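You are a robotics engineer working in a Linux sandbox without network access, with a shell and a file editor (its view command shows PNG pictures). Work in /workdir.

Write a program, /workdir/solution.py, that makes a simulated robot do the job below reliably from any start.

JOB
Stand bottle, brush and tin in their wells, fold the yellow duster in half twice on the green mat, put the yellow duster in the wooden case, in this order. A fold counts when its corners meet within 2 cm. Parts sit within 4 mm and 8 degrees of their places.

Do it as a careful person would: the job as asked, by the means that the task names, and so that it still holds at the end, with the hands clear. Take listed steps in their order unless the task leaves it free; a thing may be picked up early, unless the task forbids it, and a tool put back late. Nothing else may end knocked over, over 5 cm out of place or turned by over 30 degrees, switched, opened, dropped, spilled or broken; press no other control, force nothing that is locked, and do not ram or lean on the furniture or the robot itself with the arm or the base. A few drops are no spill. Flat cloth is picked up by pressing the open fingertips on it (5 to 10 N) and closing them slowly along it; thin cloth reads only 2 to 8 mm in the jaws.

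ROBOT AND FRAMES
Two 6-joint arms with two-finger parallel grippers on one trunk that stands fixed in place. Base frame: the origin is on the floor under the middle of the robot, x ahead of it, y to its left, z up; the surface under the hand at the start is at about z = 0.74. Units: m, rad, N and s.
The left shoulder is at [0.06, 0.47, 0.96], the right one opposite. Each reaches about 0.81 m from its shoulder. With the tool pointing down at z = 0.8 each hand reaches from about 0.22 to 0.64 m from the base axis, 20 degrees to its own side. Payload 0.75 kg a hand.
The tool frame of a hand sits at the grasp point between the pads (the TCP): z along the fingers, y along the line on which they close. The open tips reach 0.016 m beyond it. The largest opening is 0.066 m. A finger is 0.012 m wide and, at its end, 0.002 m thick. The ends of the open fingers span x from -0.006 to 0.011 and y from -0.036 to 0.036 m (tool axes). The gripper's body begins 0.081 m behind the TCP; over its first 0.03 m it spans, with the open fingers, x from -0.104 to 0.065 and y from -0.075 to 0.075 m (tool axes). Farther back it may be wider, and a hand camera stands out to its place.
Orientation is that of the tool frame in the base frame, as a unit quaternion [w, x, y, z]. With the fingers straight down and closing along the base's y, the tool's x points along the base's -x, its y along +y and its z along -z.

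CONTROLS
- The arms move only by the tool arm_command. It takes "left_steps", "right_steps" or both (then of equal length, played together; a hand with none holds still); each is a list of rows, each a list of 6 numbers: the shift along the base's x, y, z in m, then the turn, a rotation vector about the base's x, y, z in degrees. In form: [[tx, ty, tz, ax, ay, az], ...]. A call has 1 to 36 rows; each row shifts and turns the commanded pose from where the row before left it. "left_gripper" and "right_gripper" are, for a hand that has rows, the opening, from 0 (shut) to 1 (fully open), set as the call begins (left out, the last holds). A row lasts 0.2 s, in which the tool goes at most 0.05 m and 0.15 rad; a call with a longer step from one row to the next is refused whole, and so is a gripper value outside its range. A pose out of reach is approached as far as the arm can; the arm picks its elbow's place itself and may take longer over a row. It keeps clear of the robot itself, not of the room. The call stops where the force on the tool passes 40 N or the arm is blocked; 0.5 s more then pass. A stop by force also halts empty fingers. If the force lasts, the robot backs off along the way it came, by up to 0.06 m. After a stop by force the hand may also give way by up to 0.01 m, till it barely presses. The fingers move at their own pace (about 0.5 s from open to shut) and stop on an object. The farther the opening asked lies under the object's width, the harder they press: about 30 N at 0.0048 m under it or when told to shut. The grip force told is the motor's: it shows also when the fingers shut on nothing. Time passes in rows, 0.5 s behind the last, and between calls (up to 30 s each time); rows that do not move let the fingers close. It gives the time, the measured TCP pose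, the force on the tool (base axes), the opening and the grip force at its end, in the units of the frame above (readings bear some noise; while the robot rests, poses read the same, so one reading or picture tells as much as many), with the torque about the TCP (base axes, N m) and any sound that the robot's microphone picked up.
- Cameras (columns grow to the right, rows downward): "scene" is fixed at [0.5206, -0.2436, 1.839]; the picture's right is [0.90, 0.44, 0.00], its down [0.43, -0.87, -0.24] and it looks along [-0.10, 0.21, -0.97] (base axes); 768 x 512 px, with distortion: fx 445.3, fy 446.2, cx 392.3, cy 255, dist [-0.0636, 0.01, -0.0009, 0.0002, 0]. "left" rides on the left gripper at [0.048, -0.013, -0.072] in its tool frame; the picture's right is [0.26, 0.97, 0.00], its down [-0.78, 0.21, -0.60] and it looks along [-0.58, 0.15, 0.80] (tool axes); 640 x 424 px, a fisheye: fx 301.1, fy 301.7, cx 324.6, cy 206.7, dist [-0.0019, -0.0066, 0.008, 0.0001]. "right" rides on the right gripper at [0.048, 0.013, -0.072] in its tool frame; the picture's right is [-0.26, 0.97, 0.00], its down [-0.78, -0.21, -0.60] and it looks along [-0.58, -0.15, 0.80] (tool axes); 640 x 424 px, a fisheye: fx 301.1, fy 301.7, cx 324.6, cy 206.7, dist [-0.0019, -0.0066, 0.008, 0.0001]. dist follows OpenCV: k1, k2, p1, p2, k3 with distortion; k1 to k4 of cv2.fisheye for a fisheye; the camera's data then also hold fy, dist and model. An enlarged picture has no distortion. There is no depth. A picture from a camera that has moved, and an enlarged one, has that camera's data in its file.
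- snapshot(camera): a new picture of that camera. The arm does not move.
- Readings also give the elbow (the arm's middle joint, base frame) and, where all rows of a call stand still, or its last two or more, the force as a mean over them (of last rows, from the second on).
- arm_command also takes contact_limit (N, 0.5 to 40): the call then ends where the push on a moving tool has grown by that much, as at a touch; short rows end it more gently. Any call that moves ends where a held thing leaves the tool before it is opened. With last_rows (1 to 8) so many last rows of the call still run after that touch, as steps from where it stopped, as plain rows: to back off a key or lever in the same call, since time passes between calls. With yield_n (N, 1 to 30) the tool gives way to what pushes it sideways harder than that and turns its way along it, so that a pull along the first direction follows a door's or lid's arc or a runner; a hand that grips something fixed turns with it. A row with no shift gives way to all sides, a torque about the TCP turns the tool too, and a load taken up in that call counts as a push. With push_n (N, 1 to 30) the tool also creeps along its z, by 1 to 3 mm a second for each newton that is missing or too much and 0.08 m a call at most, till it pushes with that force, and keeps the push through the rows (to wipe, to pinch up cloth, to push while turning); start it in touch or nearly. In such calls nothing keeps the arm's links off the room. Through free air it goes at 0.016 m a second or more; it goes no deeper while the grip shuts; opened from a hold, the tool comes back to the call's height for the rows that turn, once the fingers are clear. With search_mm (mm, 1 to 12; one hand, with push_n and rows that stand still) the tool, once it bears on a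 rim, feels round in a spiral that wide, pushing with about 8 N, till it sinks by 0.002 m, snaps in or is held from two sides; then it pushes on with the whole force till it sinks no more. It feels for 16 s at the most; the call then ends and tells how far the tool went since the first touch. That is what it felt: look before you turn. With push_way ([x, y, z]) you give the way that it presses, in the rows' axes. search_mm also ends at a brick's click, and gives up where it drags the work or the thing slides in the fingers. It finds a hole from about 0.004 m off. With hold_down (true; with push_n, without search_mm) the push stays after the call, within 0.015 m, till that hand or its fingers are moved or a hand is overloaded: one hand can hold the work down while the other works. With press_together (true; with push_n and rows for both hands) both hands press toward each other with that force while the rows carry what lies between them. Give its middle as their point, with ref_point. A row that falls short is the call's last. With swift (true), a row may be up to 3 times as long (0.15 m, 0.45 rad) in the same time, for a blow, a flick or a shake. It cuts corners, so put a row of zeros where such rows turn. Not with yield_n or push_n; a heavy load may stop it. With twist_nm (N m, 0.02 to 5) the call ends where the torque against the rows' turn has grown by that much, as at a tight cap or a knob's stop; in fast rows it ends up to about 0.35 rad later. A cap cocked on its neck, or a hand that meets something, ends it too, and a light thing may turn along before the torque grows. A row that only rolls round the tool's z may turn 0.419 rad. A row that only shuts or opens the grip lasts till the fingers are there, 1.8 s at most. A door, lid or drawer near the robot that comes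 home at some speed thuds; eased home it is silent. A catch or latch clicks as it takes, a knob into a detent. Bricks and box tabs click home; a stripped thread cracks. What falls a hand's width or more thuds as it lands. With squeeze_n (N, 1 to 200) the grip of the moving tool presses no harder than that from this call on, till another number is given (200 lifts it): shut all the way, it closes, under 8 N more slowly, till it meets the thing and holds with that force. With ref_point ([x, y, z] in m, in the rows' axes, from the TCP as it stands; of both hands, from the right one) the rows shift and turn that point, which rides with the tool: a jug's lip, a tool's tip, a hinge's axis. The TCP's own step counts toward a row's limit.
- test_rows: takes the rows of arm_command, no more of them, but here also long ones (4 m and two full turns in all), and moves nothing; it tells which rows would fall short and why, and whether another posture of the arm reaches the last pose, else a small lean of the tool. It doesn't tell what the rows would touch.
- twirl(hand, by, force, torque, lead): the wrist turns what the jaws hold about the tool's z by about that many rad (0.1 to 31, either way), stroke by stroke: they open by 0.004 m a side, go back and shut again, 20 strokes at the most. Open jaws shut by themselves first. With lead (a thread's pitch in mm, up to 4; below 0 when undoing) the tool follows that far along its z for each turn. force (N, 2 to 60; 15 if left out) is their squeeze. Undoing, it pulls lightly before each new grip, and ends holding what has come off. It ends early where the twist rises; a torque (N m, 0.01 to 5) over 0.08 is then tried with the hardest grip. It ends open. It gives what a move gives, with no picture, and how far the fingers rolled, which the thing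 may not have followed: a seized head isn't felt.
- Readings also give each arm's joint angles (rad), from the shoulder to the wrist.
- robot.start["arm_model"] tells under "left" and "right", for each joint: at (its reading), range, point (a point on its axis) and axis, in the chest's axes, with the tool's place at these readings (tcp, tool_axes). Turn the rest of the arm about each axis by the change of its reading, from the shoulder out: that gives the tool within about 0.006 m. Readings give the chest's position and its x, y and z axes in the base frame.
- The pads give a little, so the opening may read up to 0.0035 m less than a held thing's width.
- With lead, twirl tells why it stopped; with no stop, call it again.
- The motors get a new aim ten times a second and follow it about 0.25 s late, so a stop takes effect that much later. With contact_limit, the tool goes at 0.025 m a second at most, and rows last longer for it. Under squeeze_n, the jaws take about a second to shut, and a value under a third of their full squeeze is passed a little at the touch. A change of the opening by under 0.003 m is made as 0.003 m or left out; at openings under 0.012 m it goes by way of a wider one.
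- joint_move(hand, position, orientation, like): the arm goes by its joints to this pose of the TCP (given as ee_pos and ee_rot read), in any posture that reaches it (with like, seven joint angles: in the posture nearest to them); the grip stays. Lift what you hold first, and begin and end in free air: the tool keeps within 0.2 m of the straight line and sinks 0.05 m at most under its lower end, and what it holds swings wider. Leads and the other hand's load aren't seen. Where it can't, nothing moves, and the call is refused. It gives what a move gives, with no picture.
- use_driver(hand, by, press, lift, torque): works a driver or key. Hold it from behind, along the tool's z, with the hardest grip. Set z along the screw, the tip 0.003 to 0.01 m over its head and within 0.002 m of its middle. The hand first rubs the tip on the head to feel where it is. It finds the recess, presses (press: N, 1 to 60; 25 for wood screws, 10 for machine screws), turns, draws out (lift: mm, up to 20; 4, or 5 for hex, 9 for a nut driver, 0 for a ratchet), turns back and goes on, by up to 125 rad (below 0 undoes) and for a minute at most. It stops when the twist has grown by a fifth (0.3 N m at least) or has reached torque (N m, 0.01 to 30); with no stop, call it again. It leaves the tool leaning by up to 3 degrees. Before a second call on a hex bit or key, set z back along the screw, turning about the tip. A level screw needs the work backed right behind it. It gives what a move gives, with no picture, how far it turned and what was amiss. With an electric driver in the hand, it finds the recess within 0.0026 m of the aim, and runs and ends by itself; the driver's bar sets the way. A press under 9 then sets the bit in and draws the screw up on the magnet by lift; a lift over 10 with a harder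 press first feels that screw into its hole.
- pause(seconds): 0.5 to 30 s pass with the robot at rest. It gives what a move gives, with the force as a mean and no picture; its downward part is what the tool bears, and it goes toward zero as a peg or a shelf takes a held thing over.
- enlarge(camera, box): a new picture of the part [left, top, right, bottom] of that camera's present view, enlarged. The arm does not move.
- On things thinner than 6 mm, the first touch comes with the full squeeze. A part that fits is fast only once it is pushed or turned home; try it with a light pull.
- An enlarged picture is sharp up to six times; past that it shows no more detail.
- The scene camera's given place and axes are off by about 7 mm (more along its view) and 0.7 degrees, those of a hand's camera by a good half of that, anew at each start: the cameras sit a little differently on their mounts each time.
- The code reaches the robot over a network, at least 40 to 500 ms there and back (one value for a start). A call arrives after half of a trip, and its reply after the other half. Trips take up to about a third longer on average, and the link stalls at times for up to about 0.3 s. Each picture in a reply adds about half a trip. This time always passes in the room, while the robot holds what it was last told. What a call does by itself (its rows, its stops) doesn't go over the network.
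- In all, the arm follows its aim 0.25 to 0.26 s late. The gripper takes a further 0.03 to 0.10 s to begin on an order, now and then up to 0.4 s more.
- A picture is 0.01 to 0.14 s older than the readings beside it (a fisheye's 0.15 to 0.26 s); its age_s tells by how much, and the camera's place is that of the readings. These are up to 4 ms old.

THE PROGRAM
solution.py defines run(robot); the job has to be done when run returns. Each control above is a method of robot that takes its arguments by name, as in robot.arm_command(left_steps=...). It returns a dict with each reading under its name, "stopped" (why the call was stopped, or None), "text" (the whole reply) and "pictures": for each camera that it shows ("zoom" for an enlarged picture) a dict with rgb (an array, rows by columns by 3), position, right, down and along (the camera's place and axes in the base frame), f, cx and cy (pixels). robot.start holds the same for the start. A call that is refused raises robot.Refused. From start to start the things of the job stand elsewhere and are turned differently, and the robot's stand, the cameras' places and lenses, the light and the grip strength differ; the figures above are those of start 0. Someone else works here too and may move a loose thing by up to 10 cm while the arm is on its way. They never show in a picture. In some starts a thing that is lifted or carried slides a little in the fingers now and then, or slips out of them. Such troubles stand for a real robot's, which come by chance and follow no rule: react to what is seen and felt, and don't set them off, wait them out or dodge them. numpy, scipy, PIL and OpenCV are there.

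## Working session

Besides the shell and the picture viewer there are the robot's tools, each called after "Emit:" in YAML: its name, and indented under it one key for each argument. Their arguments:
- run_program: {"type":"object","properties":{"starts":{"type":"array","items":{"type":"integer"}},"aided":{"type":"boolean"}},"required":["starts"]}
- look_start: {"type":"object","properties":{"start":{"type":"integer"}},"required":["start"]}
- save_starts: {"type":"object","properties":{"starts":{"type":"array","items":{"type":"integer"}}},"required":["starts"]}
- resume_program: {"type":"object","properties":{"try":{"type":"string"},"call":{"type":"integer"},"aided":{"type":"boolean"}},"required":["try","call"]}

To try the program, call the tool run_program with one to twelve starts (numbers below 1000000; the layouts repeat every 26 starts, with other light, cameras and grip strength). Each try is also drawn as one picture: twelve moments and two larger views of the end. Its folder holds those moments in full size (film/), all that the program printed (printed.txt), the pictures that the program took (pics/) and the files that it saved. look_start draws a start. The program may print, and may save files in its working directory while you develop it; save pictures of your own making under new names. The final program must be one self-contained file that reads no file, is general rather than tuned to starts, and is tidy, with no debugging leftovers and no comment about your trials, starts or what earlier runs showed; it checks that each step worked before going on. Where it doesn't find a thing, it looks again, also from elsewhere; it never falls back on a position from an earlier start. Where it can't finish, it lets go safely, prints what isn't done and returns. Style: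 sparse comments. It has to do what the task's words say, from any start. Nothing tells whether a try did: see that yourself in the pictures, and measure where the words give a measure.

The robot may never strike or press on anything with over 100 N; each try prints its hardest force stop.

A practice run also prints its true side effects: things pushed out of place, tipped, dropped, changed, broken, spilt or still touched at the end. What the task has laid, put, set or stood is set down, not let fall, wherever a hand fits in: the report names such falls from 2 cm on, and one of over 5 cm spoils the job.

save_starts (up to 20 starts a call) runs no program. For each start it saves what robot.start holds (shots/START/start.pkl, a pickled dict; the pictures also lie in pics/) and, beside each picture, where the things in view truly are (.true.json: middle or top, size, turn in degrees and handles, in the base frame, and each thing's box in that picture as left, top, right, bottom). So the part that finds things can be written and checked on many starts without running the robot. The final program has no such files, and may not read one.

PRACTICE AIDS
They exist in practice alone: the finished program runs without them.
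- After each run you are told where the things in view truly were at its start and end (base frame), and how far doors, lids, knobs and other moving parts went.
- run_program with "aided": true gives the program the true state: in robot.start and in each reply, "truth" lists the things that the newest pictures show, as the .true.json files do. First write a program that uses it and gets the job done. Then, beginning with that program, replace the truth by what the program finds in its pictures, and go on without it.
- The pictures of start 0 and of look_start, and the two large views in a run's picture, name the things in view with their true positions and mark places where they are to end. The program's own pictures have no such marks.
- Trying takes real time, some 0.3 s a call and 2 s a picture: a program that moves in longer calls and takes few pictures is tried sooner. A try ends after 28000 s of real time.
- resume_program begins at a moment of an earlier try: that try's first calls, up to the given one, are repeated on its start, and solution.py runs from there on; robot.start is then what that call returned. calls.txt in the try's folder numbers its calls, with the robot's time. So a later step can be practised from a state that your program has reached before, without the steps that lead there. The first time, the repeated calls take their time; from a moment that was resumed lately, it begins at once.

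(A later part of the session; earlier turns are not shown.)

```bash
cd /workdir; python3 -c "
import json,glob,pickle
import numpy as np
for s in range(26):
    try: t=json.load(open(f'shots/{s}/pics/000_scene.true.json'))
    except Exception as e: continue
    d=pickle.load(open(f'shots/{s}/start.pkl','rb'))
    print(s, 'L',d['left_ee_pos'],'R',d['right_ee_pos'],'chest',d['chest position'], 'cam',d['pictures']['scene']['position'],d['pictures']['scene']['f'])
    for th in t['things']:
        print('   ',{k:v for k,v in th.items() if k not in('box','own_corners','tilt')})
"
```

```text
0 L [0.3505, 0.2293, 1.074] R [0.3442, -0.0816, 1.0022] chest [0.0, 0.0001, 0.9599] cam [ 0.5206 -0.2436  1.839 ] 445.3
    {'name': 'fluid bottle', 'centre': [0.514, 0.292, 0.782], 'size': [0.032, 0.032, 0.084], 'yaw': -84.0, 'foot_top_z': [0.74, 0.824]}
    {'name': 'record brush', 'centre': [0.303, 0.301, 0.759], 'size': [0.08, 0.03, 0.038], 'yaw': 68.0, 'foot_top_z': [0.74, 0.778]}
    {'name': 'putty tin', 'centre': [0.591, 0.306, 0.757], 'size': [0.04, 0.04, 0.034], 'yaw': -131.0, 'foot_top_z': [0.74, 0.774]}
    {'name': 'yellow duster', 'centre': [0.525, -0.204, 0.74], 'corners': [[0.382, -0.331, 0.741], [0.634, -0.359, 0.741], [0.659, -0.071, 0.743], [0.407, -0.043, 0.741]], 'top_z': 0.743, 'lies_open': 1.0}
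    {'name': 'green mat', 'top': [0.435, -0.03, 0.74], 'size': [0.7, 0.53], 'yaw': 90.0}
    {'name': 'wooden case', 'top': [0.496, 0.11, 0.745], 'size': [0.196, 0.188], 'yaw': -90.0}
    {'name': 'wooden case', 'centre': [0.525, 0.11, 0.755], 'size': [0.21, 0.26, 0.03], 'yaw': -90.0, 'foot_top_z': [0.74, 0.77]}
1 L [0.3877, 0.2254, 1.0433] R [0.3448, -0.0789, 0.9836] chest [0.0, 0.0, 0.9602] cam [ 0.4266 -0.077   1.8713] 483.8
    {'name': 'fluid bottle', 'centre': [0.634, 0.312, 0.782], 'size': [0.032, 0.032, 0.084], 'yaw': -109.0, 'foot_top_z': [0.74, 0.824]}
    {'name': 'record brush', 'centre': [0.308, 0.303, 0.759], 'size': [0.08, 0.03, 0.038], 'yaw': 137.0, 'foot_top_z': [0.74, 0.778]}
    {'name': 'putty tin', 'centre': [0.46, 0.299, 0.757], 'size': [0.04, 0.04, 0.034], 'yaw': -156.0, 'foot_top_z': [0.74, 0.774]}
    {'name': 'yellow duster', 'centre': [0.522, -0.233, 0.74], 'corners': [[0.376, -0.098, 0.741], [0.406, -0.385, 0.741], [0.658, -0.365, 0.741], [0.629, -0.078, 0.743]], 'top_z': 0.743, 'lies_open': 1.0}
    {'name': 'green mat', 'top': [0.435, -0.03, 0.74], 'size': [0.7, 0.53], 'yaw': 90.0}
    {'name': 'wooden case', 'top': [0.496, 0.11, 0.745], 'size': [0.196, 0.188], 'yaw': -90.0}
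    {'name': 'wooden case', 'centre': [0.525, 0.11, 0.755], 'size': [0.21, 0.26, 0.03], 'yaw': -90.0, 'foot_top_z': [0.74, 0.77]}
2 L [0.232, 0.7877, 0.979] R [0.2887, -0.0302, 1.0625] chest [0.0002, 0.0001, 0.9599] cam [0.0077 0.2287 1.9346] 655.9
    {'name': 'fluid bottle', 'centre': [0.62, 0.411, 0.782], 'size': [0.032, 0.032, 0.084], 'yaw': -1.0, 'foot_top_z': [0.74, 0.824]}
    {'name': 'record brush', 'centre': [0.516, 0.405, 0.759], 'size': [0.08, 0.03, 0.038], 'yaw': -2.0, 'foot_top_z': [0.74, 0.778]}
    {'name': 'putty tin', 'centre': [0.314, 0.382, 0.757], 'size': [0.04, 0.04, 0.034], 'yaw': -145.0, 'foot_top_z': [0.74, 0.774]}
    {'name': 'yellow duster', 'centre': [0.555, -0.097, 0.74], 'corners': [[0.384, 0.004, 0.741], [0.474, -0.271, 0.741], [0.717, -0.196, 0.741], [0.627, 0.078, 0.743]], 'top_z': 0.743, 'lies_open': 1.0}
    {'name': 'green mat', 'top': [0.435, 0.07, 0.74], 'size': [0.7, 0.53], 'yaw': 90.0}
    {'name': 'wooden case', 'top': [0.496, 0.21, 0.745], 'size': [0.196, 0.188], 'yaw': -90.0}
3 L [0.2644, 0.7683, 0.9746] R [0.2814, -0.0697, 1.0491] chest [0.0, -0.0001, 0.96] cam [0.2375 0.3343 1.9893] 655.9
    {'name': 'fluid bottle', 'centre': [0.598, 0.371, 0.782], 'size': [0.032, 0.032, 0.084], 'yaw': 158.0, 'foot_top_z': [0.74, 0.824]}
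    {'name': 'record brush', 'centre': [0.685, 0.352, 0.759], 'size': [0.08, 0.03, 0.038], 'yaw': 141.0, 'foot_top_z': [0.74, 0.778]}
    {'name': 'putty tin', 'centre': [0.308, 0.308, 0.757], 'size': [0.04, 0.04, 0.034], 'yaw': 151.0, 'foot_top_z': [0.74, 0.774]}
    {'name': 'yellow duster', 'centre': [0.498, -0.175, 0.74], 'corners': [[0.362, -0.309, 0.741], [0.615, -0.323, 0.741], [0.625, -0.035, 0.743], [0.372, -0.02, 0.741]], 'top_z': 0.743, 'lies_open': 1.0}
    {'name': 'green mat', 'top': [0.435, 0.02, 0.74], 'size': [0.7, 0.53], 'yaw': 90.0}
    {'name': 'wooden case', 'top': [0.496, 0.16, 0.745], 'size': [0.196, 0.188], 'yaw': -90.0}
4 L [0.2877, 0.7525, 1.0037] R [0.3467, -0.0721, 1.0342] chest [0.0, -0.0, 0.96] cam [-0.0748  0.4326  2.263 ] 655.9
    {'name': 'fluid bottle', 'centre': [0.692, 0.302, 0.782], 'size': [0.032, 0.032, 0.084], 'yaw': 83.0, 'foot_top_z': [0.74, 0.824]}
    {'name': 'record brush', 'centre': [0.474, 0.324, 0.759], 'size': [0.08, 0.03, 0.038], 'yaw': 152.0, 'foot_top_z': [0.74, 0.778]}
    {'name': 'putty tin', 'centre': [0.348, 0.301, 0.757], 'size': [0.04, 0.04, 0.034], 'yaw': 133.0, 'foot_top_z': [0.74, 0.774]}
    {'name': 'yellow duster', 'centre': [0.549, -0.193, 0.74], 'corners': [[0.381, -0.087, 0.741], [0.463, -0.364, 0.741], [0.708, -0.297, 0.741], [0.626, -0.02, 0.743]], 'top_z': 0.743, 'lies_open': 1.0}
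    {'name': 'green mat', 'top': [0.435, -0.03, 0.74], 'size': [0.7, 0.53], 'yaw': 90.0}
    {'name': 'wooden case', 'top': [0.496, 0.11, 0.745], 'size': [0.196, 0.188], 'yaw': -90.0}
    {'name': 'wooden case', 'centre': [0.525, 0.11, 0.755], 'size': [0.21, 0.26, 0.03], 'yaw': -90.0, 'foot_top_z': [0.74, 0.77]}
5 L [0.3632, 0.2068, 0.9863] R [0.332, -0.1237, 1.0549] chest [0.0001, -0.0002, 0.9601] cam [0.3791 0.0963 1.8809] 590.8
    {'name': 'fluid bottle', 'centre': [0.699, 0.239, 0.782], 'size': [0.032, 0.032, 0.084], 'yaw': 128.0, 'foot_top_z': [0.74, 0.824]}
    {'name': 'record brush', 'centre': [0.219, 0.2, 0.759], 'size': [0.08, 0.03, 0.038], 'yaw': -72.0, 'foot_top_z': [0.74, 0.778]}
    {'name': 'putty tin', 'centre': [0.565, 0.284, 0.757], 'size': [0.04, 0.04, 0.034], 'yaw': -22.0, 'foot_top_z': [0.74, 0.774]}
    {'name': 'yellow duster', 'centre': [0.568, -0.205, 0.74], 'corners': [[0.402, -0.096, 0.741], [0.479, -0.374, 0.741], [0.725, -0.312, 0.741], [0.648, -0.034, 0.743]], 'top_z': 0.743, 'lies_open': 1.0}
    {'name': 'green mat', 'top': [0.435, -0.03, 0.74], 'size': [0.7, 0.53], 'yaw': 90.0}
    {'name': 'wooden case', 'top': [0.496, 0.11, 0.745], 'size': [0.196, 0.188], 'yaw': -90.0}
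    {'name': 'wooden case', 'centre': [0.525, 0.11, 0.755], 'size': [0.21, 0.26, 0.03], 'yaw': -90.0, 'foot_top_z': [0.74, 0.77]}
6 L [0.3463, 0.6904, 0.9652] R [0.3061, -0.178, 1.0726] chest [-0.0, 0.0001, 0.9601] cam [0.418  0.1903 2.0343] 655.9
    {'name': 'fluid bottle', 'centre': [0.393, 0.061, 0.782], 'size': [0.032, 0.032, 0.084], 'yaw': 27.0, 'foot_top_z': [0.74, 0.824]}
    {'name': 'record brush', 'centre': [0.541, 0.217, 0.759], 'size': [0.08, 0.03, 0.038], 'yaw': 1.0, 'foot_top_z': [0.74, 0.778]}
    {'name': 'putty tin', 'centre': [0.288, 0.166, 0.757], 'size': [0.04, 0.04, 0.034], 'yaw': -77.0, 'foot_top_z': [0.74, 0.774]}
    {'name': 'yellow duster', 'centre': [0.557, -0.335, 0.74], 'corners': [[0.386, -0.419, 0.741], [0.621, -0.513, 0.741], [0.722, -0.243, 0.743], [0.487, -0.148, 0.741]], 'top_z': 0.743, 'lies_open': 1.0}
    {'name': 'green mat', 'top': [0.485, -0.13, 0.74], 'size': [0.7, 0.53], 'yaw': 90.0}
    {'name': 'wooden case', 'top': [0.546, 0.01, 0.745], 'size': [0.196, 0.188], 'yaw': -90.0}
7 L [0.29, 0.7493, 0.9698] R [0.3451, -0.0771, 1.0324] chest [-0.0001, 0.0001, 0.96] cam [0.2345 0.551  1.9481] 655.9
    {'name': 'fluid bottle', 'centre': [0.598, 0.258, 0.782], 'size': [0.032, 0.032, 0.084], 'yaw': -57.0, 'foot_top_z': [0.74, 0.824]}
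    {'name': 'record brush', 'centre': [0.428, 0.308, 0.759], 'size': [0.08, 0.03, 0.038], 'yaw': -35.0, 'foot_top_z': [0.74, 0.778]}
    {'name': 'putty tin', 'centre': [0.57, 0.319, 0.757], 'size': [0.04, 0.04, 0.034], 'yaw': -83.0, 'foot_top_z': [0.74, 0.774]}
    {'name': 'yellow duster', 'centre': [0.516, -0.206, 0.74], 'corners': [[0.356, -0.311, 0.741], [0.602, -0.375, 0.741], [0.668, -0.093, 0.743], [0.422, -0.03, 0.741]], 'top_z': 0.743, 'lies_open': 1.0}
    {'name': 'green mat', 'top': [0.435, -0.03, 0.74], 'size': [0.7, 0.53], 'yaw': 90.0}
    {'name': 'wooden case', 'top': [0.496, 0.11, 0.745], 'size': [0.196, 0.188], 'yaw': -90.0}
    {'name': 'wooden case', 'centre': [0.525, 0.11, 0.755], 'size': [0.21, 0.26, 0.03], 'yaw': -90.0, 'foot_top_z': [0.74, 0.77]}
8 L [0.3796, 0.3077, 0.9989] R [0.2892, -0.0148, 1.047] chest [-0.0001, 0.0001, 0.9601] cam [0.3762 0.3248 1.8303] 578.5
    {'name': 'fluid bottle', 'centre': [0.702, 0.256, 0.782], 'size': [0.032, 0.032, 0.084], 'yaw': 22.0, 'foot_top_z': [0.74, 0.824]}
    {'name': 'record brush', 'centre': [0.578, 0.409, 0.759], 'size': [0.08, 0.03, 0.038], 'yaw': -168.0, 'foot_top_z': [0.74, 0.778]}
    {'name': 'putty tin', 'centre': [0.467, 0.426, 0.757], 'size': [0.04, 0.04, 0.034], 'yaw': 88.0, 'foot_top_z': [0.74, 0.774]}
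    {'name': 'yellow duster', 'centre': [0.501, -0.119, 0.74], 'corners': [[0.337, -0.006, 0.741], [0.408, -0.287, 0.741], [0.655, -0.23, 0.741], [0.584, 0.051, 0.743]], 'top_z': 0.743, 'lies_open': 1.0}
    {'name': 'green mat', 'top': [0.435, 0.07, 0.74], 'size': [0.7, 0.53], 'yaw': 90.0}
    {'name': 'wooden case', 'top': [0.496, 0.21, 0.745], 'size': [0.196, 0.188], 'yaw': -90.0}
    {'name': 'wooden case', 'centre': [0.525, 0.21, 0.755], 'size': [0.21, 0.26, 0.03], 'yaw': -90.0, 'foot_top_z': [0.74, 0.77]}
9 L [0.3146, 0.1634, 1.0787] R [0.3292, -0.1301, 0.9987] chest [-0.0001, -0.0001, 0.9598] cam [ 0.3137 -0.1422  1.8361] 558.6
    {'name': 'fluid bottle', 'centre': [0.639, 0.258, 0.782], 'size': [0.032, 0.032, 0.084], 'yaw': -30.0, 'foot_top_z': [0.74, 0.824]}
    {'name': 'record brush', 'centre': [0.511, 0.292, 0.759], 'size': [0.08, 0.03, 0.038], 'yaw': 8.0, 'foot_top_z': [0.74, 0.778]}
    {'name': 'putty tin', 'centre': [0.322, 0.157, 0.757], 'size': [0.04, 0.04, 0.034], 'yaw': -118.0, 'foot_top_z': [0.74, 0.774]}
    {'name': 'yellow duster', 'centre': [0.52, -0.242, 0.74], 'corners': [[0.366, -0.116, 0.741], [0.414, -0.401, 0.741], [0.665, -0.365, 0.741], [0.617, -0.08, 0.743]], 'top_z': 0.743, 'lies_open': 1.0}
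    {'name': 'green mat', 'top': [0.435, -0.03, 0.74], 'size': [0.7, 0.53], 'yaw': 90.0}
    {'name': 'wooden case', 'top': [0.496, 0.11, 0.745], 'size': [0.196, 0.188], 'yaw': -90.0}
    {'name': 'wooden case', 'centre': [0.525, 0.11, 0.755], 'size': [0.21, 0.26, 0.03], 'yaw': -90.0, 'foot_top_z': [0.74, 0.77]}
10 L [0.4597, 0.3483, 0.9841] R [0.2887, -0.0259, 1.0414] chest [-0.0001, 0.0001, 0.96] cam [ 0.2818 -0.0046  1.8612] 530.3
    {'name': 'fluid bottle', 'centre': [0.644, 0.43, 0.782], 'size': [0.032, 0.032, 0.084], 'yaw': 54.0, 'foot_top_z': [0.74, 0.824]}
    {'name': 'record brush', 'centre': [0.479, 0.422, 0.759], 'size': [0.08, 0.03, 0.038], 'yaw': 15.0, 'foot_top_z': [0.74, 0.778]}
    {'name': 'putty tin', 'centre': [0.575, 0.385, 0.757], 'size': [0.04, 0.04, 0.034], 'yaw': -39.0, 'foot_top_z': [0.74, 0.774]}
    {'name': 'yellow duster', 'centre': [0.55, -0.104, 0.74], 'corners': [[0.401, -0.224, 0.741], [0.651, -0.264, 0.741], [0.691, 0.022, 0.743], [0.44, 0.063, 0.741]], 'top_z': 0.743, 'lies_open': 1.0}
    {'name': 'green mat', 'top': [0.435, 0.07, 0.74], 'size': [0.7, 0.53], 'yaw': 90.0}
    {'name': 'wooden case', 'top': [0.496, 0.21, 0.745], 'size': [0.196, 0.188], 'yaw': -90.0}
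    {'name': 'wooden case', 'centre': [0.525, 0.21, 0.755], 'size': [0.21, 0.26, 0.03], 'yaw': -90.0, 'foot_top_z': [0.74, 0.77]}
11 L [0.3154, 0.7288, 1.0423] R [0.3343, -0.1168, 1.0283] chest [0.0, 0.0001, 0.96] cam [ 0.5219 -0.0585  2.0057] 655.9
    {'name': 'fluid bottle', 'centre': [0.493, 0.266, 0.782], 'size': [0.032, 0.032, 0.084], 'yaw': -45.0, 'foot_top_z': [0.74, 0.824]}
    {'name': 'record brush', 'centre': [0.579, 0.252, 0.759], 'size': [0.08, 0.03, 0.038], 'yaw': -162.0, 'foot_top_z': [0.74, 0.778]}
    {'name': 'putty tin', 'centre': [0.402, 0.237, 0.757], 'size': [0.04, 0.04, 0.034], 'yaw': 63.0, 'foot_top_z': [0.74, 0.774]}
    {'name': 'yellow duster', 'centre': [0.473, -0.259, 0.74], 'corners': [[0.311, -0.361, 0.741], [0.555, -0.429, 0.741], [0.627, -0.149, 0.743], [0.382, -0.081, 0.741]], 'top_z': 0.743, 'lies_open': 1.0}
    {'name': 'green mat', 'top': [0.435, -0.08, 0.74], 'size': [0.7, 0.53], 'yaw': 90.0}
    {'name': 'wooden case', 'top': [0.496, 0.06, 0.745], 'size': [0.196, 0.188], 'yaw': -90.0}
    {'name': 'wooden case', 'centre': [0.525, 0.06, 0.755], 'size': [0.21, 0.26, 0.03], 'yaw': -90.0, 'foot_top_z': [0.74, 0.77]}
12 L [0.2991, 0.7443, 1.034] R [0.34, -0.099, 1.0326] chest [-0.0, 0.0001, 0.96] cam [0.1195 0.3912 1.9607] 655.9
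    {'name': 'fluid bottle', 'centre': [0.653, 0.264, 0.782], 'size': [0.032, 0.032, 0.084], 'yaw': 36.0, 'foot_top_z': [0.74, 0.824]}
    {'name': 'record brush', 'centre': [0.481, 0.302, 0.759], 'size': [0.08, 0.03, 0.038], 'yaw': 175.0, 'foot_top_z': [0.74, 0.778]}
    {'name': 'putty tin', 'centre': [0.284, 0.19, 0.757], 'size': [0.04, 0.04, 0.034], 'yaw': 169.0, 'foot_top_z': [0.74, 0.774]}
    {'name': 'yellow duster', 'centre': [0.485, -0.214, 0.74], 'corners': [[0.331, -0.328, 0.741], [0.579, -0.378, 0.741], [0.631, -0.093, 0.743], [0.382, -0.043, 0.741]], 'top_z': 0.743, 'lies_open': 1.0}
    {'name': 'green mat', 'top': [0.435, -0.03, 0.74], 'size': [0.7, 0.53], 'yaw': 90.0}
    {'name': 'wooden case', 'top': [0.496, 0.11, 0.745], 'size': [0.196, 0.188], 'yaw': -90.0}
    {'name': 'wooden case', 'centre': [0.525, 0.11, 0.755], 'size': [0.21, 0.26, 0.03], 'yaw': -90.0, 'foot_top_z': [0.74, 0.77]}
13 L [0.2675, 0.7677, 1.0023] R [0.341, -0.0952, 1.0184] chest [0.0, -0.0, 0.9602] cam [0.1666 0.4219 1.9675] 655.9
    {'name': 'fluid bottle', 'centre': [0.661, 0.303, 0.782], 'size': [0.032, 0.032, 0.084], 'yaw': -94.0, 'foot_top_z': [0.74, 0.824]}
    {'name': 'record brush', 'centre': [0.467, 0.367, 0.759], 'size': [0.08, 0.03, 0.038], 'yaw': -27.0, 'foot_top_z': [0.74, 0.778]}
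    {'name': 'putty tin', 'centre': [0.346, 0.286, 0.757], 'size': [0.04, 0.04, 0.034], 'yaw': -169.0, 'foot_top_z': [0.74, 0.774]}
    {'name': 'yellow duster', 'centre': [0.499, -0.167, 0.74], 'corners': [[0.367, -0.018, 0.741], [0.369, -0.307, 0.741], [0.622, -0.31, 0.741], [0.62, -0.021, 0.743]], 'top_z': 0.743, 'lies_open': 1.0}
    {'name': 'green mat', 'top': [0.435, 0.02, 0.74], 'size': [0.7, 0.53], 'yaw': 90.0}
    {'name': 'wooden case', 'top': [0.496, 0.16, 0.745], 'size': [0.196, 0.188], 'yaw': -90.0}
    {'name': 'wooden case', 'centre': [0.525, 0.16, 0.755], 'size': [0.21, 0.26, 0.03], 'yaw': -90.0, 'foot_top_z': [0.74, 0.77]}
14 L [0.3735, 0.1889, 1.0106] R [0.3134, -0.1651, 1.0747] chest [0.0001, -0.0002, 0.9601] cam [ 0.4952 -0.2361  1.8503] 492.6
    {'name': 'fluid bottle', 'centre': [0.555, 0.272, 0.782], 'size': [0.032, 0.032, 0.084], 'yaw': -86.0, 'foot_top_z': [0.74, 0.824]}
    {'name': 'record brush', 'centre': [0.319, 0.129, 0.759], 'size': [0.08, 0.03, 0.038], 'yaw': -114.0, 'foot_top_z': [0.74, 0.778]}
    {'name': 'putty tin', 'centre': [0.406, 0.213, 0.757], 'size': [0.04, 0.04, 0.034], 'yaw': -65.0, 'foot_top_z': [0.74, 0.774]}
    {'name': 'yellow duster', 'centre': [0.464, -0.269, 0.74], 'corners': [[0.325, -0.4, 0.741], [0.578, -0.42, 0.741], [0.594, -0.132, 0.743], [0.341, -0.111, 0.741]], 'top_z': 0.743, 'lies_open': 1.0}
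    {'name': 'green mat', 'top': [0.435, -0.08, 0.74], 'size': [0.7, 0.53], 'yaw': 90.0}
    {'name': 'wooden case', 'top': [0.496, 0.06, 0.745], 'size': [0.196, 0.188], 'yaw': -90.0}
    {'name': 'wooden case', 'centre': [0.525, 0.06, 0.755], 'size': [0.21, 0.26, 0.03], 'yaw': -90.0, 'foot_top_z': [0.74, 0.77]}
15 L [0.294, 0.7461, 0.9913] R [0.3463, -0.0741, 1.0022] chest [-0.0001, 0.0, 0.96] cam [0.3831 0.5301 1.9679] 655.9
    {'name': 'fluid bottle', 'centre': [0.659, 0.283, 0.782], 'size': [0.032, 0.032, 0.084], 'yaw': -31.0, 'foot_top_z': [0.74, 0.824]}
    {'name': 'record brush', 'centre': [0.485, 0.309, 0.759], 'size': [0.08, 0.03, 0.038], 'yaw': 45.0, 'foot_top_z': [0.74, 0.778]}
    {'name': 'putty tin', 'centre': [0.34, 0.224, 0.757], 'size': [0.04, 0.04, 0.034], 'yaw': 174.0, 'foot_top_z': [0.74, 0.774]}
    {'name': 'yellow duster', 'centre': [0.473, -0.223, 0.74], 'corners': [[0.306, -0.115, 0.741], [0.386, -0.393, 0.741], [0.631, -0.329, 0.741], [0.551, -0.051, 0.743]], 'top_z': 0.743, 'lies_open': 1.0}
    {'name': 'green mat', 'top': [0.435, -0.03, 0.74], 'size': [0.7, 0.53], 'yaw': 90.0}
    {'name': 'wooden case', 'top': [0.496, 0.11, 0.745], 'size': [0.196, 0.188], 'yaw': -90.0}
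    {'name': 'wooden case', 'centre': [0.525, 0.11, 0.755], 'size': [0.21, 0.26, 0.03], 'yaw': -90.0, 'foot_top_z': [0.74, 0.77]}
16 L [0.2957, 0.7469, 1.0364] R [0.3365, -0.1108, 1.0377] chest [0.0001, 0.0, 0.96] cam [0.5009 0.1416 2.0266] 654.0
    {'name': 'fluid bottle', 'centre': [0.301, 0.289, 0.782], 'size': [0.032, 0.032, 0.084], 'yaw': -12.0, 'foot_top_z': [0.74, 0.824]}
    {'name': 'record brush', 'centre': [0.623, 0.305, 0.759], 'size': [0.08, 0.03, 0.038], 'yaw': -163.0, 'foot_top_z': [0.74, 0.778]}
    {'name': 'putty tin', 'centre': [0.323, 0.181, 0.757], 'size': [0.04, 0.04, 0.034], 'yaw': 95.0, 'foot_top_z': [0.74, 0.774]}
    {'name': 'yellow duster', 'centre': [0.532, -0.204, 0.74], 'corners': [[0.394, -0.337, 0.741], [0.647, -0.355, 0.741], [0.662, -0.067, 0.743], [0.409, -0.048, 0.741]], 'top_z': 0.743, 'lies_open': 1.0}
    {'name': 'green mat', 'top': [0.435, -0.03, 0.74], 'size': [0.7, 0.53], 'yaw': 90.0}
    {'name': 'wooden case', 'top': [0.496, 0.11, 0.745], 'size': [0.196, 0.188], 'yaw': -90.0}
    {'name': 'wooden case', 'centre': [0.525, 0.11, 0.755], 'size': [0.21, 0.26, 0.03], 'yaw': -90.0, 'foot_top_z': [0.74, 0.77]}
17 L [0.3747, 0.1844, 1.0134] R [0.3721, -0.1912, 1.014] chest [-0.0002, -0.0001, 0.9601] cam [0.3406 0.201  1.814 ] 554.0
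    {'name': 'fluid bottle', 'centre': [0.441, 0.234, 0.782], 'size': [0.032, 0.032, 0.084], 'yaw': 60.0, 'foot_top_z': [0.74, 0.824]}
    {'name': 'record brush', 'centre': [0.558, 0.277, 0.759], 'size': [0.08, 0.03, 0.038], 'yaw': -19.0, 'foot_top_z': [0.74, 0.778]}
    {'name': 'putty tin', 'centre': [0.281, 0.099, 0.757], 'size': [0.04, 0.04, 0.034], 'yaw': 50.0, 'foot_top_z': [0.74, 0.774]}
    {'name': 'yellow duster', 'centre': [0.493, -0.238, 0.74], 'corners': [[0.356, -0.094, 0.741], [0.368, -0.383, 0.741], [0.621, -0.378, 0.741], [0.609, -0.089, 0.743]], 'top_z': 0.743, 'lies_open': 1.0}
    {'name': 'green mat', 'top': [0.435, -0.08, 0.74], 'size': [0.7, 0.53], 'yaw': 90.0}
    {'name': 'wooden case', 'top': [0.496, 0.06, 0.745], 'size': [0.196, 0.188], 'yaw': -90.0}
    {'name': 'wooden case', 'centre': [0.525, 0.06, 0.755], 'size': [0.21, 0.26, 0.03], 'yaw': -90.0, 'foot_top_z': [0.74, 0.77]}
18 L [0.3259, 0.7144, 0.9605] R [0.3281, -0.133, 1.0017] chest [0.0001, 0.0001, 0.9601] cam [0.331 0.269 2.009] 614.0
    {'name': 'fluid bottle', 'centre': [0.676, 0.212, 0.782], 'size': [0.032, 0.032, 0.084], 'yaw': 67.0, 'foot_top_z': [0.74, 0.824]}
    {'name': 'record brush', 'centre': [0.582, 0.241, 0.759], 'size': [0.08, 0.03, 0.038], 'yaw': 87.0, 'foot_top_z': [0.74, 0.778]}
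    {'name': 'putty tin', 'centre': [0.292, 0.098, 0.757], 'size': [0.04, 0.04, 0.034], 'yaw': -62.0, 'foot_top_z': [0.74, 0.774]}
    {'name': 'yellow duster', 'centre': [0.486, -0.209, 0.74], 'corners': [[0.345, -0.069, 0.741], [0.365, -0.357, 0.741], [0.618, -0.346, 0.741], [0.598, -0.057, 0.743]], 'top_z': 0.743, 'lies_open': 1.0}
    {'name': 'green mat', 'top': [0.435, -0.08, 0.74], 'size': [0.7, 0.53], 'yaw': 90.0}
    {'name': 'wooden case', 'top': [0.496, 0.06, 0.745], 'size': [0.196, 0.188], 'yaw': -90.0}
    {'name': 'wooden case', 'centre': [0.525, 0.06, 0.755], 'size': [0.21, 0.26, 0.03], 'yaw': -90.0, 'foot_top_z': [0.74, 0.77]}
19 L [0.3205, 0.7226, 1.0148] R [0.3304, -0.127, 1.0399] chest [-0.0001, -0.0001, 0.96] cam [0.5044 0.5569 1.9418] 655.9
    {'name': 'fluid bottle', 'centre': [0.702, 0.215, 0.782], 'size': [0.032, 0.032, 0.084], 'yaw': -117.0, 'foot_top_z': [0.74, 0.824]}
    {'name': 'record brush', 'centre': [0.525, 0.243, 0.759], 'size': [0.08, 0.03, 0.038], 'yaw': 25.0, 'foot_top_z': [0.74, 0.778]}
    {'name': 'putty tin', 'centre': [0.275, 0.2, 0.757], 'size': [0.04, 0.04, 0.034], 'yaw': 29.0, 'foot_top_z': [0.74, 0.774]}
    {'name': 'yellow duster', 'centre': [0.485, -0.251, 0.74], 'corners': [[0.332, -0.366, 0.741], [0.581, -0.414, 0.741], [0.63, -0.129, 0.743], [0.381, -0.081, 0.741]], 'top_z': 0.743, 'lies_open': 1.0}
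    {'name': 'green mat', 'top': [0.435, -0.08, 0.74], 'size': [0.7, 0.53], 'yaw': 90.0}
    {'name': 'wooden case', 'top': [0.496, 0.06, 0.745], 'size': [0.196, 0.188], 'yaw': -90.0}
    {'name': 'wooden case', 'centre': [0.525, 0.06, 0.755], 'size': [0.21, 0.26, 0.03], 'yaw': -90.0, 'foot_top_z': [0.74, 0.77]}
20 L [0.3914, 0.2299, 1.0263] R [0.3284, -0.1325, 1.0335] chest [0.0, -0.0, 0.9601] cam [ 0.4296 -0.4042  1.7725] 520.4
    {'name': 'fluid bottle', 'centre': [0.482, 0.263, 0.782], 'size': [0.032, 0.032, 0.084], 'yaw': 15.0, 'foot_top_z': [0.74, 0.824]}
    {'name': 'record brush', 'centre': [0.621, 0.289, 0.759], 'size': [0.08, 0.03, 0.038], 'yaw': 131.0, 'foot_top_z': [0.74, 0.778]}
    {'name': 'putty tin', 'centre': [0.306, 0.198, 0.757], 'size': [0.04, 0.04, 0.034], 'yaw': 34.0, 'foot_top_z': [0.74, 0.774]}
    {'name': 'yellow duster', 'centre': [0.546, -0.187, 0.74], 'corners': [[0.374, -0.087, 0.741], [0.467, -0.361, 0.741], [0.709, -0.285, 0.741], [0.616, -0.011, 0.743]], 'top_z': 0.743, 'lies_open': 1.0}
    {'name': 'green mat', 'top': [0.435, -0.03, 0.74], 'size': [0.7, 0.53], 'yaw': 90.0}
    {'name': 'wooden case', 'top': [0.496, 0.11, 0.745], 'size': [0.196, 0.188], 'yaw': -90.0}
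    {'name': 'wooden case', 'centre': [0.525, 0.11, 0.755], 'size': [0.21, 0.26, 0.03], 'yaw': -90.0, 'foot_top_z': [0.74, 0.77]}
21 L [0.315, 0.1618, 1.0611] R [0.3926, -0.1439, 0.9764] chest [-0.0001, 0.0, 0.96] cam [ 0.5686 -0.1887  1.8226] 481.4
    {'name': 'fluid bottle', 'centre': [0.599, 0.287, 0.782], 'size': [0.032, 0.032, 0.084], 'yaw': 77.0, 'foot_top_z': [0.74, 0.824]}
    {'name': 'record brush', 'centre': [0.469, 0.267, 0.759], 'size': [0.08, 0.03, 0.038], 'yaw': 14.0, 'foot_top_z': [0.74, 0.778]}
    {'name': 'putty tin', 'centre': [0.308, 0.208, 0.757], 'size': [0.04, 0.04, 0.034], 'yaw': 138.0, 'foot_top_z': [0.74, 0.774]}
    {'name': 'yellow duster', 'centre': [0.555, -0.184, 0.74], 'corners': [[0.401, -0.298, 0.741], [0.649, -0.348, 0.741], [0.701, -0.063, 0.743], [0.452, -0.013, 0.741]], 'top_z': 0.743, 'lies_open': 1.0}
    {'name': 'green mat', 'top': [0.435, -0.03, 0.74], 'size': [0.7, 0.53], 'yaw': 90.0}
    {'name': 'wooden case', 'top': [0.496, 0.11, 0.745], 'size': [0.196, 0.188], 'yaw': -90.0}
    {'name': 'wooden case', 'centre': [0.525, 0.11, 0.755], 'size': [0.21, 0.26, 0.03], 'yaw': -90.0, 'foot_top_z': [0.74, 0.77]}
    {'name': 'scrap tray', 'centre': [0.49, -0.5, 0.752], 'size': [0.13, 0.15, 0.025], 'yaw': -90.0, 'foot_top_z': [0.74, 0.765]}
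22 L [0.3573, 0.2175, 1.0446] R [0.3518, -0.0368, 0.9954] chest [-0.0001, 0.0, 0.9599] cam [ 0.4759 -0.2211  1.8231] 527.1
    {'name': 'fluid bottle', 'centre': [0.701, 0.239, 0.782], 'size': [0.032, 0.032, 0.084], 'yaw': -169.0, 'foot_top_z': [0.74, 0.824]}
    {'name': 'record brush', 'centre': [0.372, 0.361, 0.759], 'size': [0.08, 0.03, 0.038], 'yaw': 133.0, 'foot_top_z': [0.74, 0.778]}
    {'name': 'putty tin', 'centre': [0.455, 0.34, 0.757], 'size': [0.04, 0.04, 0.034], 'yaw': 44.0, 'foot_top_z': [0.74, 0.774]}
    {'name': 'yellow duster', 'centre': [0.549, -0.145, 0.74], 'corners': [[0.403, -0.27, 0.741], [0.655, -0.303, 0.741], [0.686, -0.015, 0.743], [0.435, 0.018, 0.741]], 'top_z': 0.743, 'lies_open': 1.0}
    {'name': 'green mat', 'top': [0.435, 0.02, 0.74], 'size': [0.7, 0.53], 'yaw': 90.0}
    {'name': 'wooden case', 'top': [0.496, 0.16, 0.745], 'size': [0.196, 0.188], 'yaw': -90.0}
    {'name': 'wooden case', 'centre': [0.525, 0.16, 0.755], 'size': [0.21, 0.26, 0.03], 'yaw': -90.0, 'foot_top_z': [0.74, 0.77]}
23 L [0.3618, 0.3366, 1.0174] R [0.2824, -0.0632, 1.0373] chest [-0.0, 0.0001, 0.96] cam [0.5559 0.2176 1.8462] 527.0
    {'name': 'fluid bottle', 'centre': [0.688, 0.397, 0.782], 'size': [0.032, 0.032, 0.084], 'yaw': -106.0, 'foot_top_z': [0.74, 0.824]}
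    {'name': 'record brush', 'centre': [0.599, 0.39, 0.759], 'size': [0.08, 0.03, 0.038], 'yaw': 67.0, 'foot_top_z': [0.74, 0.778]}
    {'name': 'putty tin', 'centre': [0.378, 0.309, 0.757], 'size': [0.04, 0.04, 0.034], 'yaw': 149.0, 'foot_top_z': [0.74, 0.774]}
    {'name': 'yellow duster', 'centre': [0.565, -0.105, 0.74], 'corners': [[0.42, 0.031, 0.741], [0.448, -0.257, 0.741], [0.701, -0.238, 0.741], [0.673, 0.05, 0.743]], 'top_z': 0.743, 'lies_open': 1.0}
    {'name': 'green mat', 'top': [0.485, 0.07, 0.74], 'size': [0.7, 0.53], 'yaw': 90.0}
    {'name': 'wooden case', 'top': [0.546, 0.21, 0.745], 'size': [0.196, 0.188], 'yaw': -90.0}
    {'name': 'wooden case', 'centre': [0.575, 0.21, 0.755], 'size': [0.21, 0.26, 0.03], 'yaw': -90.0, 'foot_top_z': [0.74, 0.77]}
24 L [0.3441, 0.0838, 1.0267] R [0.3828, -0.1684, 0.9905] chest [0.0, -0.0001, 0.96] cam [ 0.4948 -0.3018  1.8583] 472.0
    {'name': 'fluid bottle', 'centre': [0.459, 0.168, 0.782], 'size': [0.032, 0.032, 0.084], 'yaw': -23.0, 'foot_top_z': [0.74, 0.824]}
    {'name': 'record brush', 'centre': [0.287, 0.098, 0.759], 'size': [0.08, 0.03, 0.038], 'yaw': 39.0, 'foot_top_z': [0.74, 0.778]}
    {'name': 'putty tin', 'centre': [0.569, 0.225, 0.757], 'size': [0.04, 0.04, 0.034], 'yaw': 11.0, 'foot_top_z': [0.74, 0.774]}
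    {'name': 'yellow duster', 'centre': [0.531, -0.314, 0.74], 'corners': [[0.379, -0.431, 0.741], [0.629, -0.476, 0.741], [0.674, -0.19, 0.743], [0.424, -0.145, 0.741]], 'top_z': 0.743, 'lies_open': 1.0}
    {'name': 'green mat', 'top': [0.435, -0.13, 0.74], 'size': [0.7, 0.53], 'yaw': 90.0}
    {'name': 'wooden case', 'top': [0.496, 0.01, 0.745], 'size': [0.196, 0.188], 'yaw': -90.0}
    {'name': 'wooden case', 'centre': [0.525, 0.01, 0.755], 'size': [0.21, 0.26, 0.03], 'yaw': -90.0, 'foot_top_z': [0.74, 0.77]}
25 L [0.3079, 0.175, 1.0699] R [0.3911, -0.1468, 0.9529] chest [-0.0, -0.0, 0.9599] cam [ 0.2449 -0.1818  1.8209] 574.0
    {'name': 'fluid bottle', 'centre': [0.533, 0.261, 0.782], 'size': [0.032, 0.032, 0.084], 'yaw': -79.0, 'foot_top_z': [0.74, 0.824]}
    {'name': 'record brush', 'centre': [0.616, 0.282, 0.759], 'size': [0.08, 0.03, 0.038], 'yaw': -165.0, 'foot_top_z': [0.74, 0.778]}
    {'name': 'putty tin', 'centre': [0.344, 0.197, 0.757], 'size': [0.04, 0.04, 0.034], 'yaw': 70.0, 'foot_top_z': [0.74, 0.774]}
    {'name': 'yellow duster', 'centre': [0.529, -0.255, 0.74], 'corners': [[0.381, -0.123, 0.741], [0.416, -0.41, 0.741], [0.668, -0.384, 0.741], [0.633, -0.097, 0.743]], 'top_z': 0.743, 'lies_open': 1.0}
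    {'name': 'green mat', 'top': [0.435, -0.03, 0.74], 'size': [0.7, 0.53], 'yaw': 90.0}
    {'name': 'wooden case', 'top': [0.496, 0.11, 0.745], 'size': [0.196, 0.188], 'yaw': -90.0}
    {'name': 'wooden case', 'centre': [0.525, 0.11, 0.755], 'size': [0.21, 0.26, 0.03], 'yaw': -90.0, 'foot_top_z': [0.74, 0.77]}
    {'name': 'scrap tray', 'centre': [0.49, -0.5, 0.752], 'size': [0.13, 0.15, 0.025], 'yaw': -90.0, 'foot_top_z': [0.74, 0.765]}
```

```bash
cd /workdir; mkdir -p v; python3 -c "
from PIL import Image, ImageDraw
import pickle
for part,rng in enumerate([range(0,6),range(6,12),range(12,18),range(18,26)]):
    rng=list(rng)
    W=Image.new('RGB',(768*2,512*((len(rng)+1)//2)))
    for i,s in enumerate(rng):
        d=pickle.load(open(f'shots/{s}/start.pkl','rb'))
        im=Image.fromarray(d['pictures']['scene']['rgb']); ImageDraw.Draw(im).text((5,5),str(s),fill=(255,0,0))
        W.paste(im,(768*(i%2),512*(i//2)))
    W.save(f'v/scenes{part}.png')
"
```

```text
(no output)
```

View /workdir/v/scenes0.png

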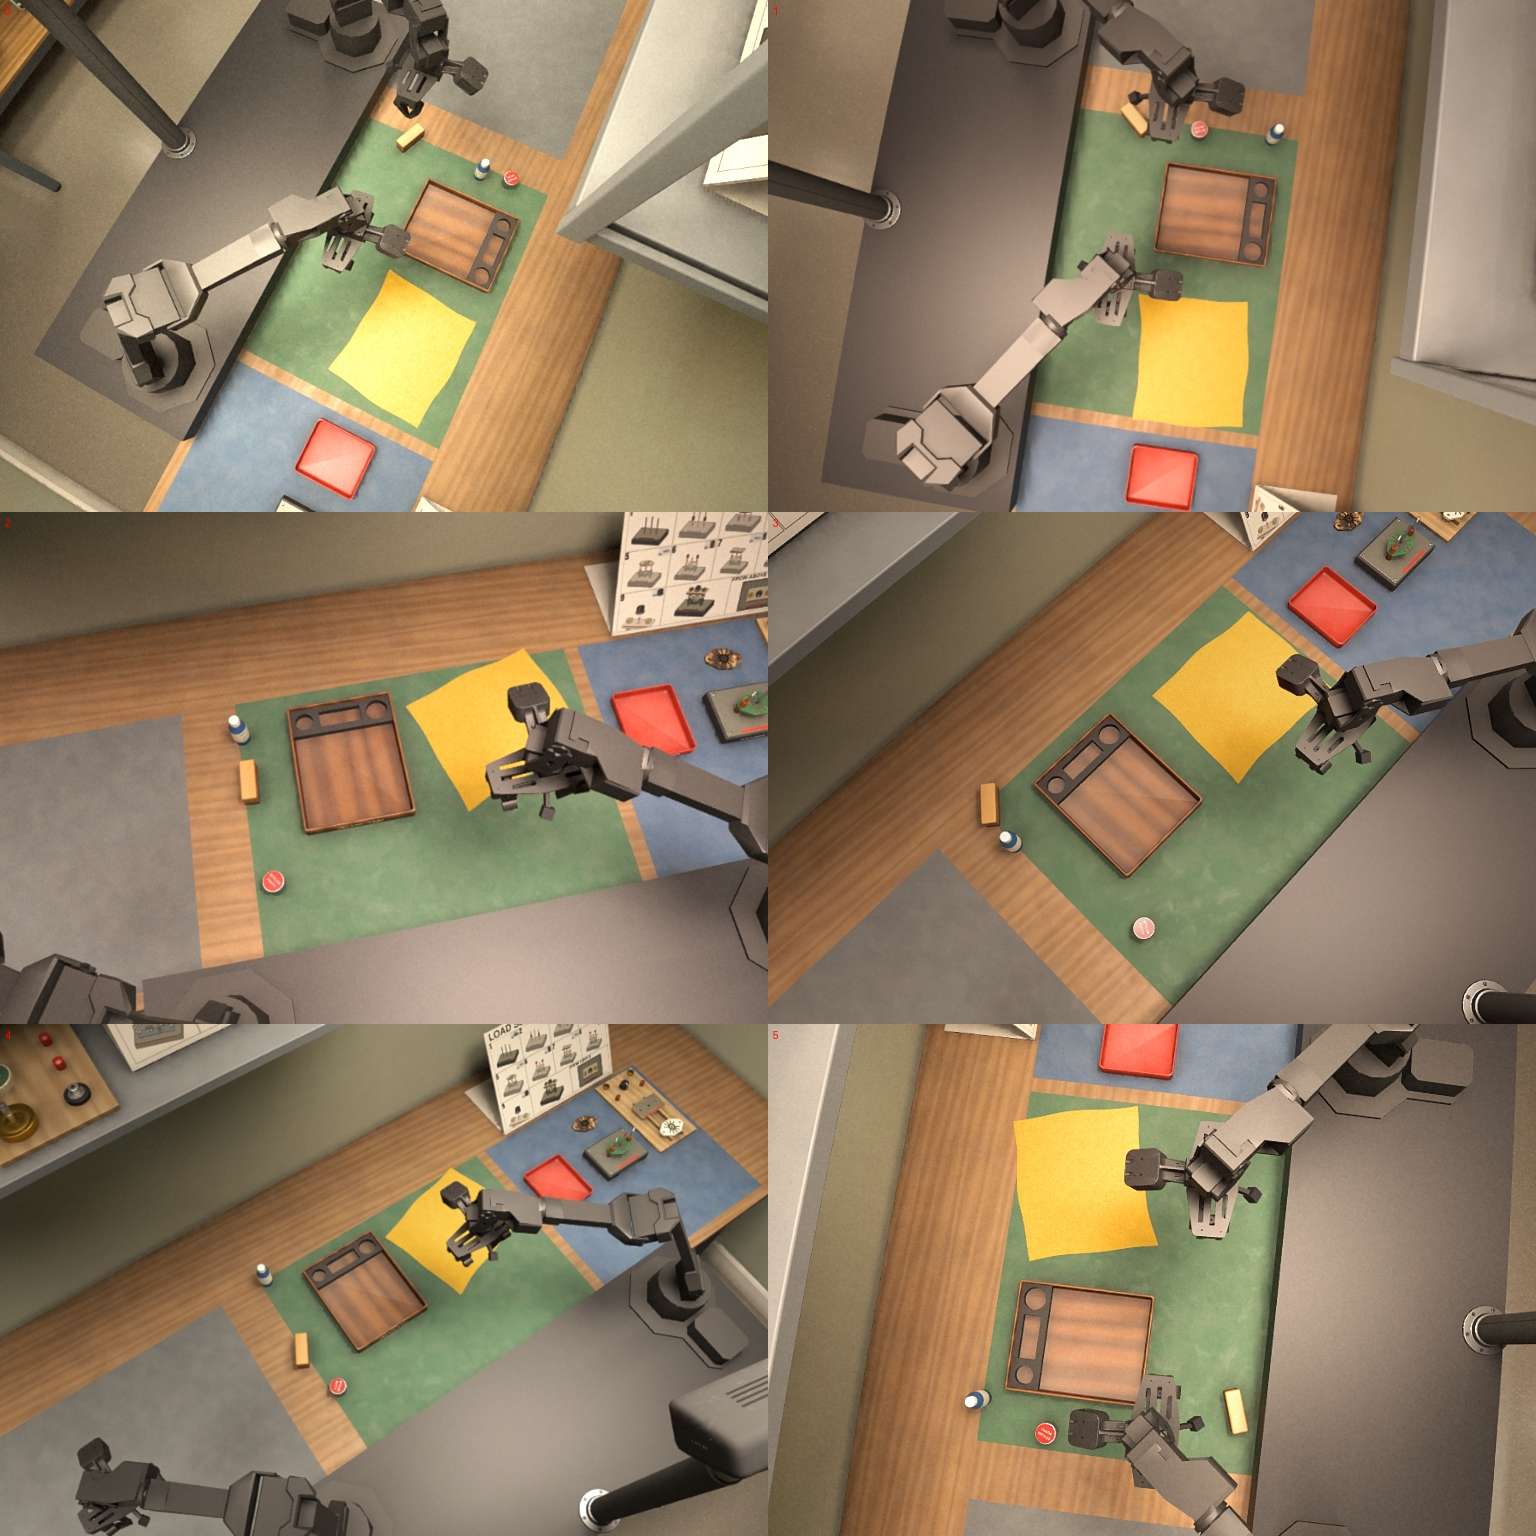

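View /workdir/v/scenes1.png

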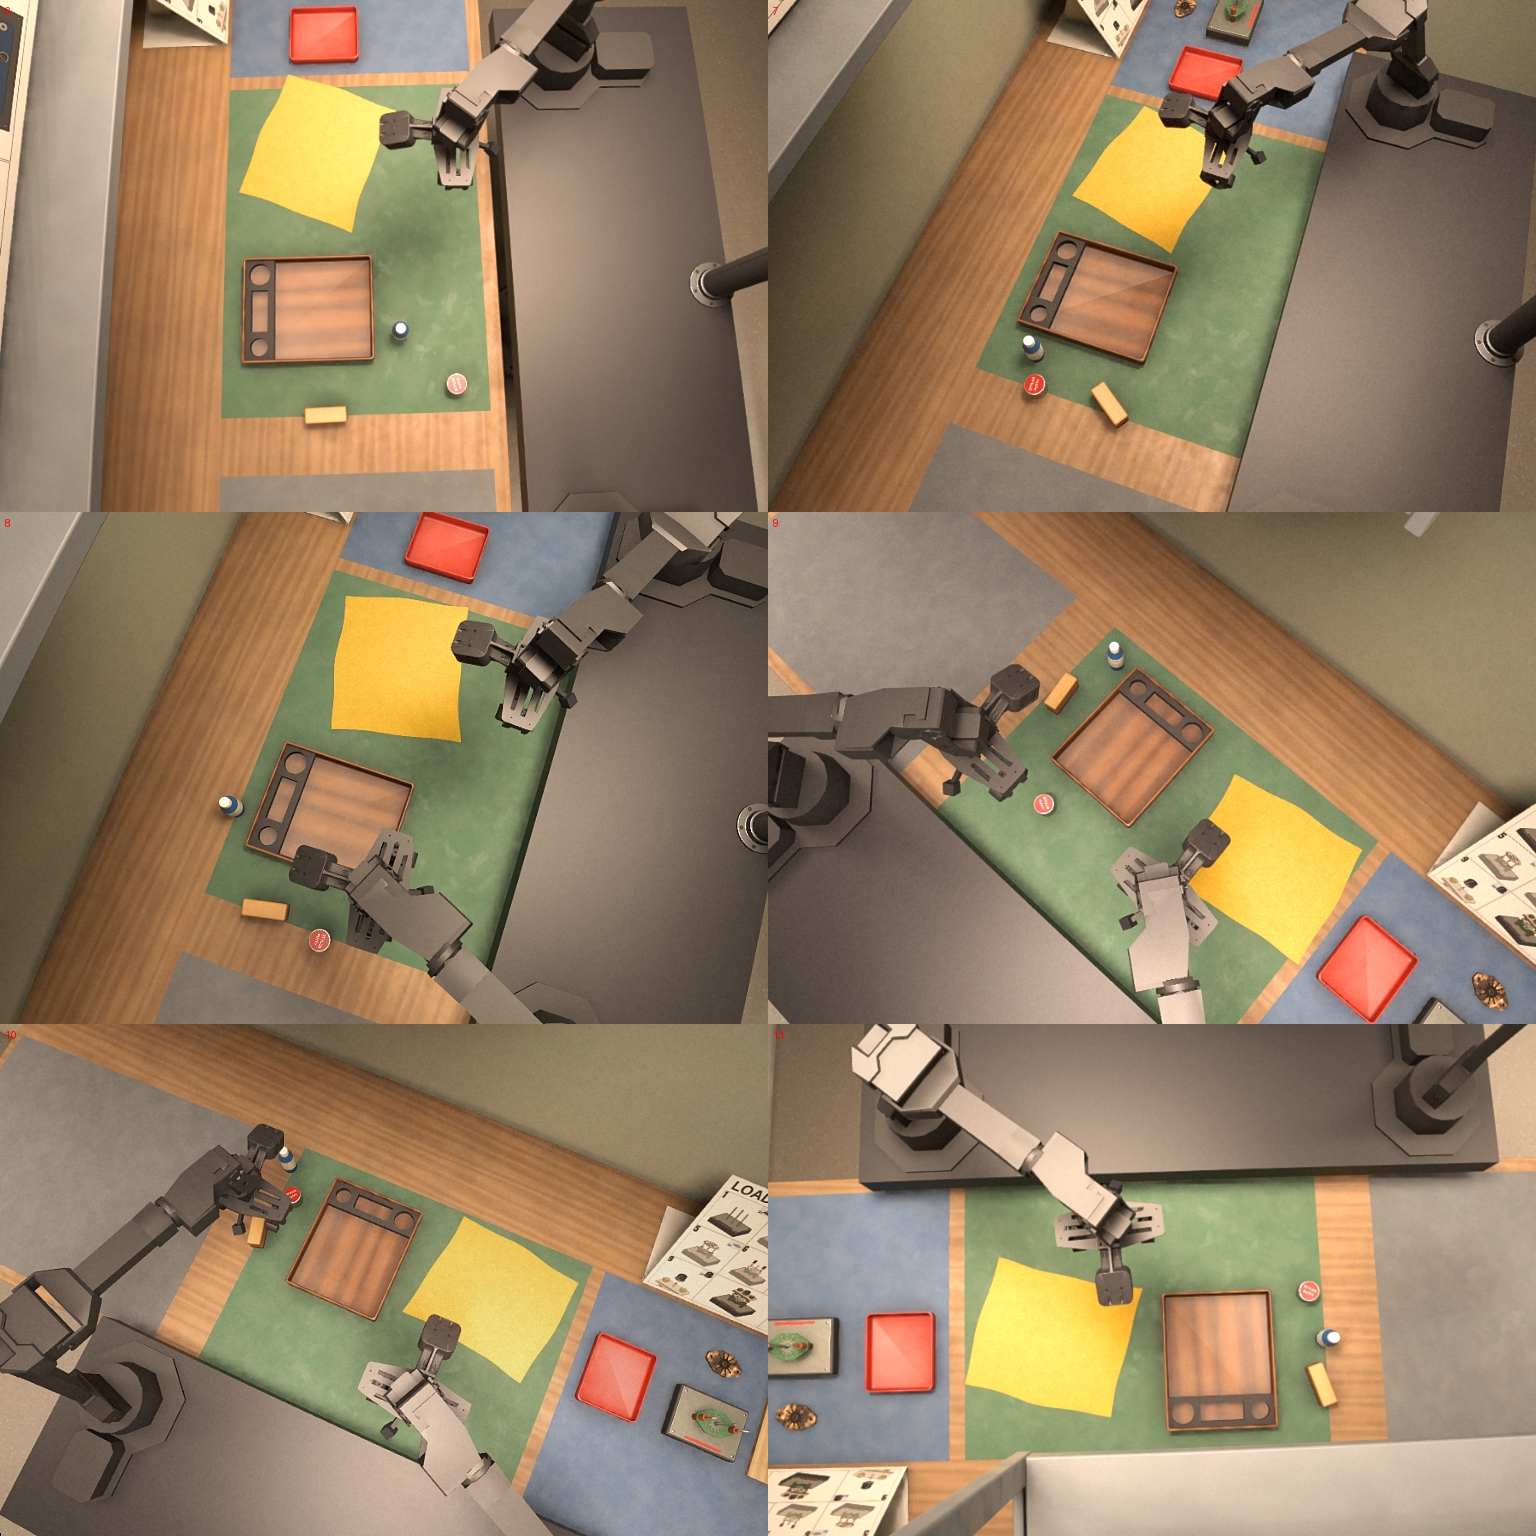

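```bash
cd /workdir; cat > solution.py <<'EOF'
import numpy as np, pickle, time
def run(robot):
    s=robot.start
    print(s.keys()); print(s.get('truth'))
    print([m for m in dir(robot) if not m.startswith('_')])
    r=robot.enlarge(camera='scene',box=[395,170,530,300]); print(r['text']); print({k:(v if k!='rgb' else v.shape) for k,v in r['pictures']['zoom'].items()})
    r=robot.enlarge(camera='scene',box=[460,150,530,200]); print({k:(v if k!='rgb' else v.shape) for k,v in r['pictures']['zoom'].items()})
    r=robot.enlarge(camera='scene',box=[380,115,440,160])
    r=robot.enlarge(camera='left',box=[300,150,400,260]); print({k:(v if k!='rgb' else v.shape) for k,v in r['pictures']['zoom'].items()})
    r=robot.enlarge(camera='left',box=[160,40,340,260])
    r=robot.enlarge(camera='left',box=[360,10,460,100])
    r=robot.arm_command(left_steps=[[0,0,-0.02,0,0,0]]*5); print(r['text']); print(r.keys(), r['pictures'].keys())
    r=robot.arm_command(left_steps=[[0,0,0,0,0,0]]*2); print(r['text'])
    r=robot.arm_command(left_steps=[[0,0,0,0,0,0]]*2); print(r['text'])
    r=robot.arm_command(left_steps=[[0.01,0,0,0,-4,0]]*10); print(r['text'])
    r=robot.snapshot(camera='left'); print(r['text'])
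    r=robot.test_rows(left_steps=[[0.3,0,0,0,0,0]]); print(r['text']); print(r)
    r=robot.pause(seconds=1); print(r['text'])
EOF
```

```text
(no output)
```

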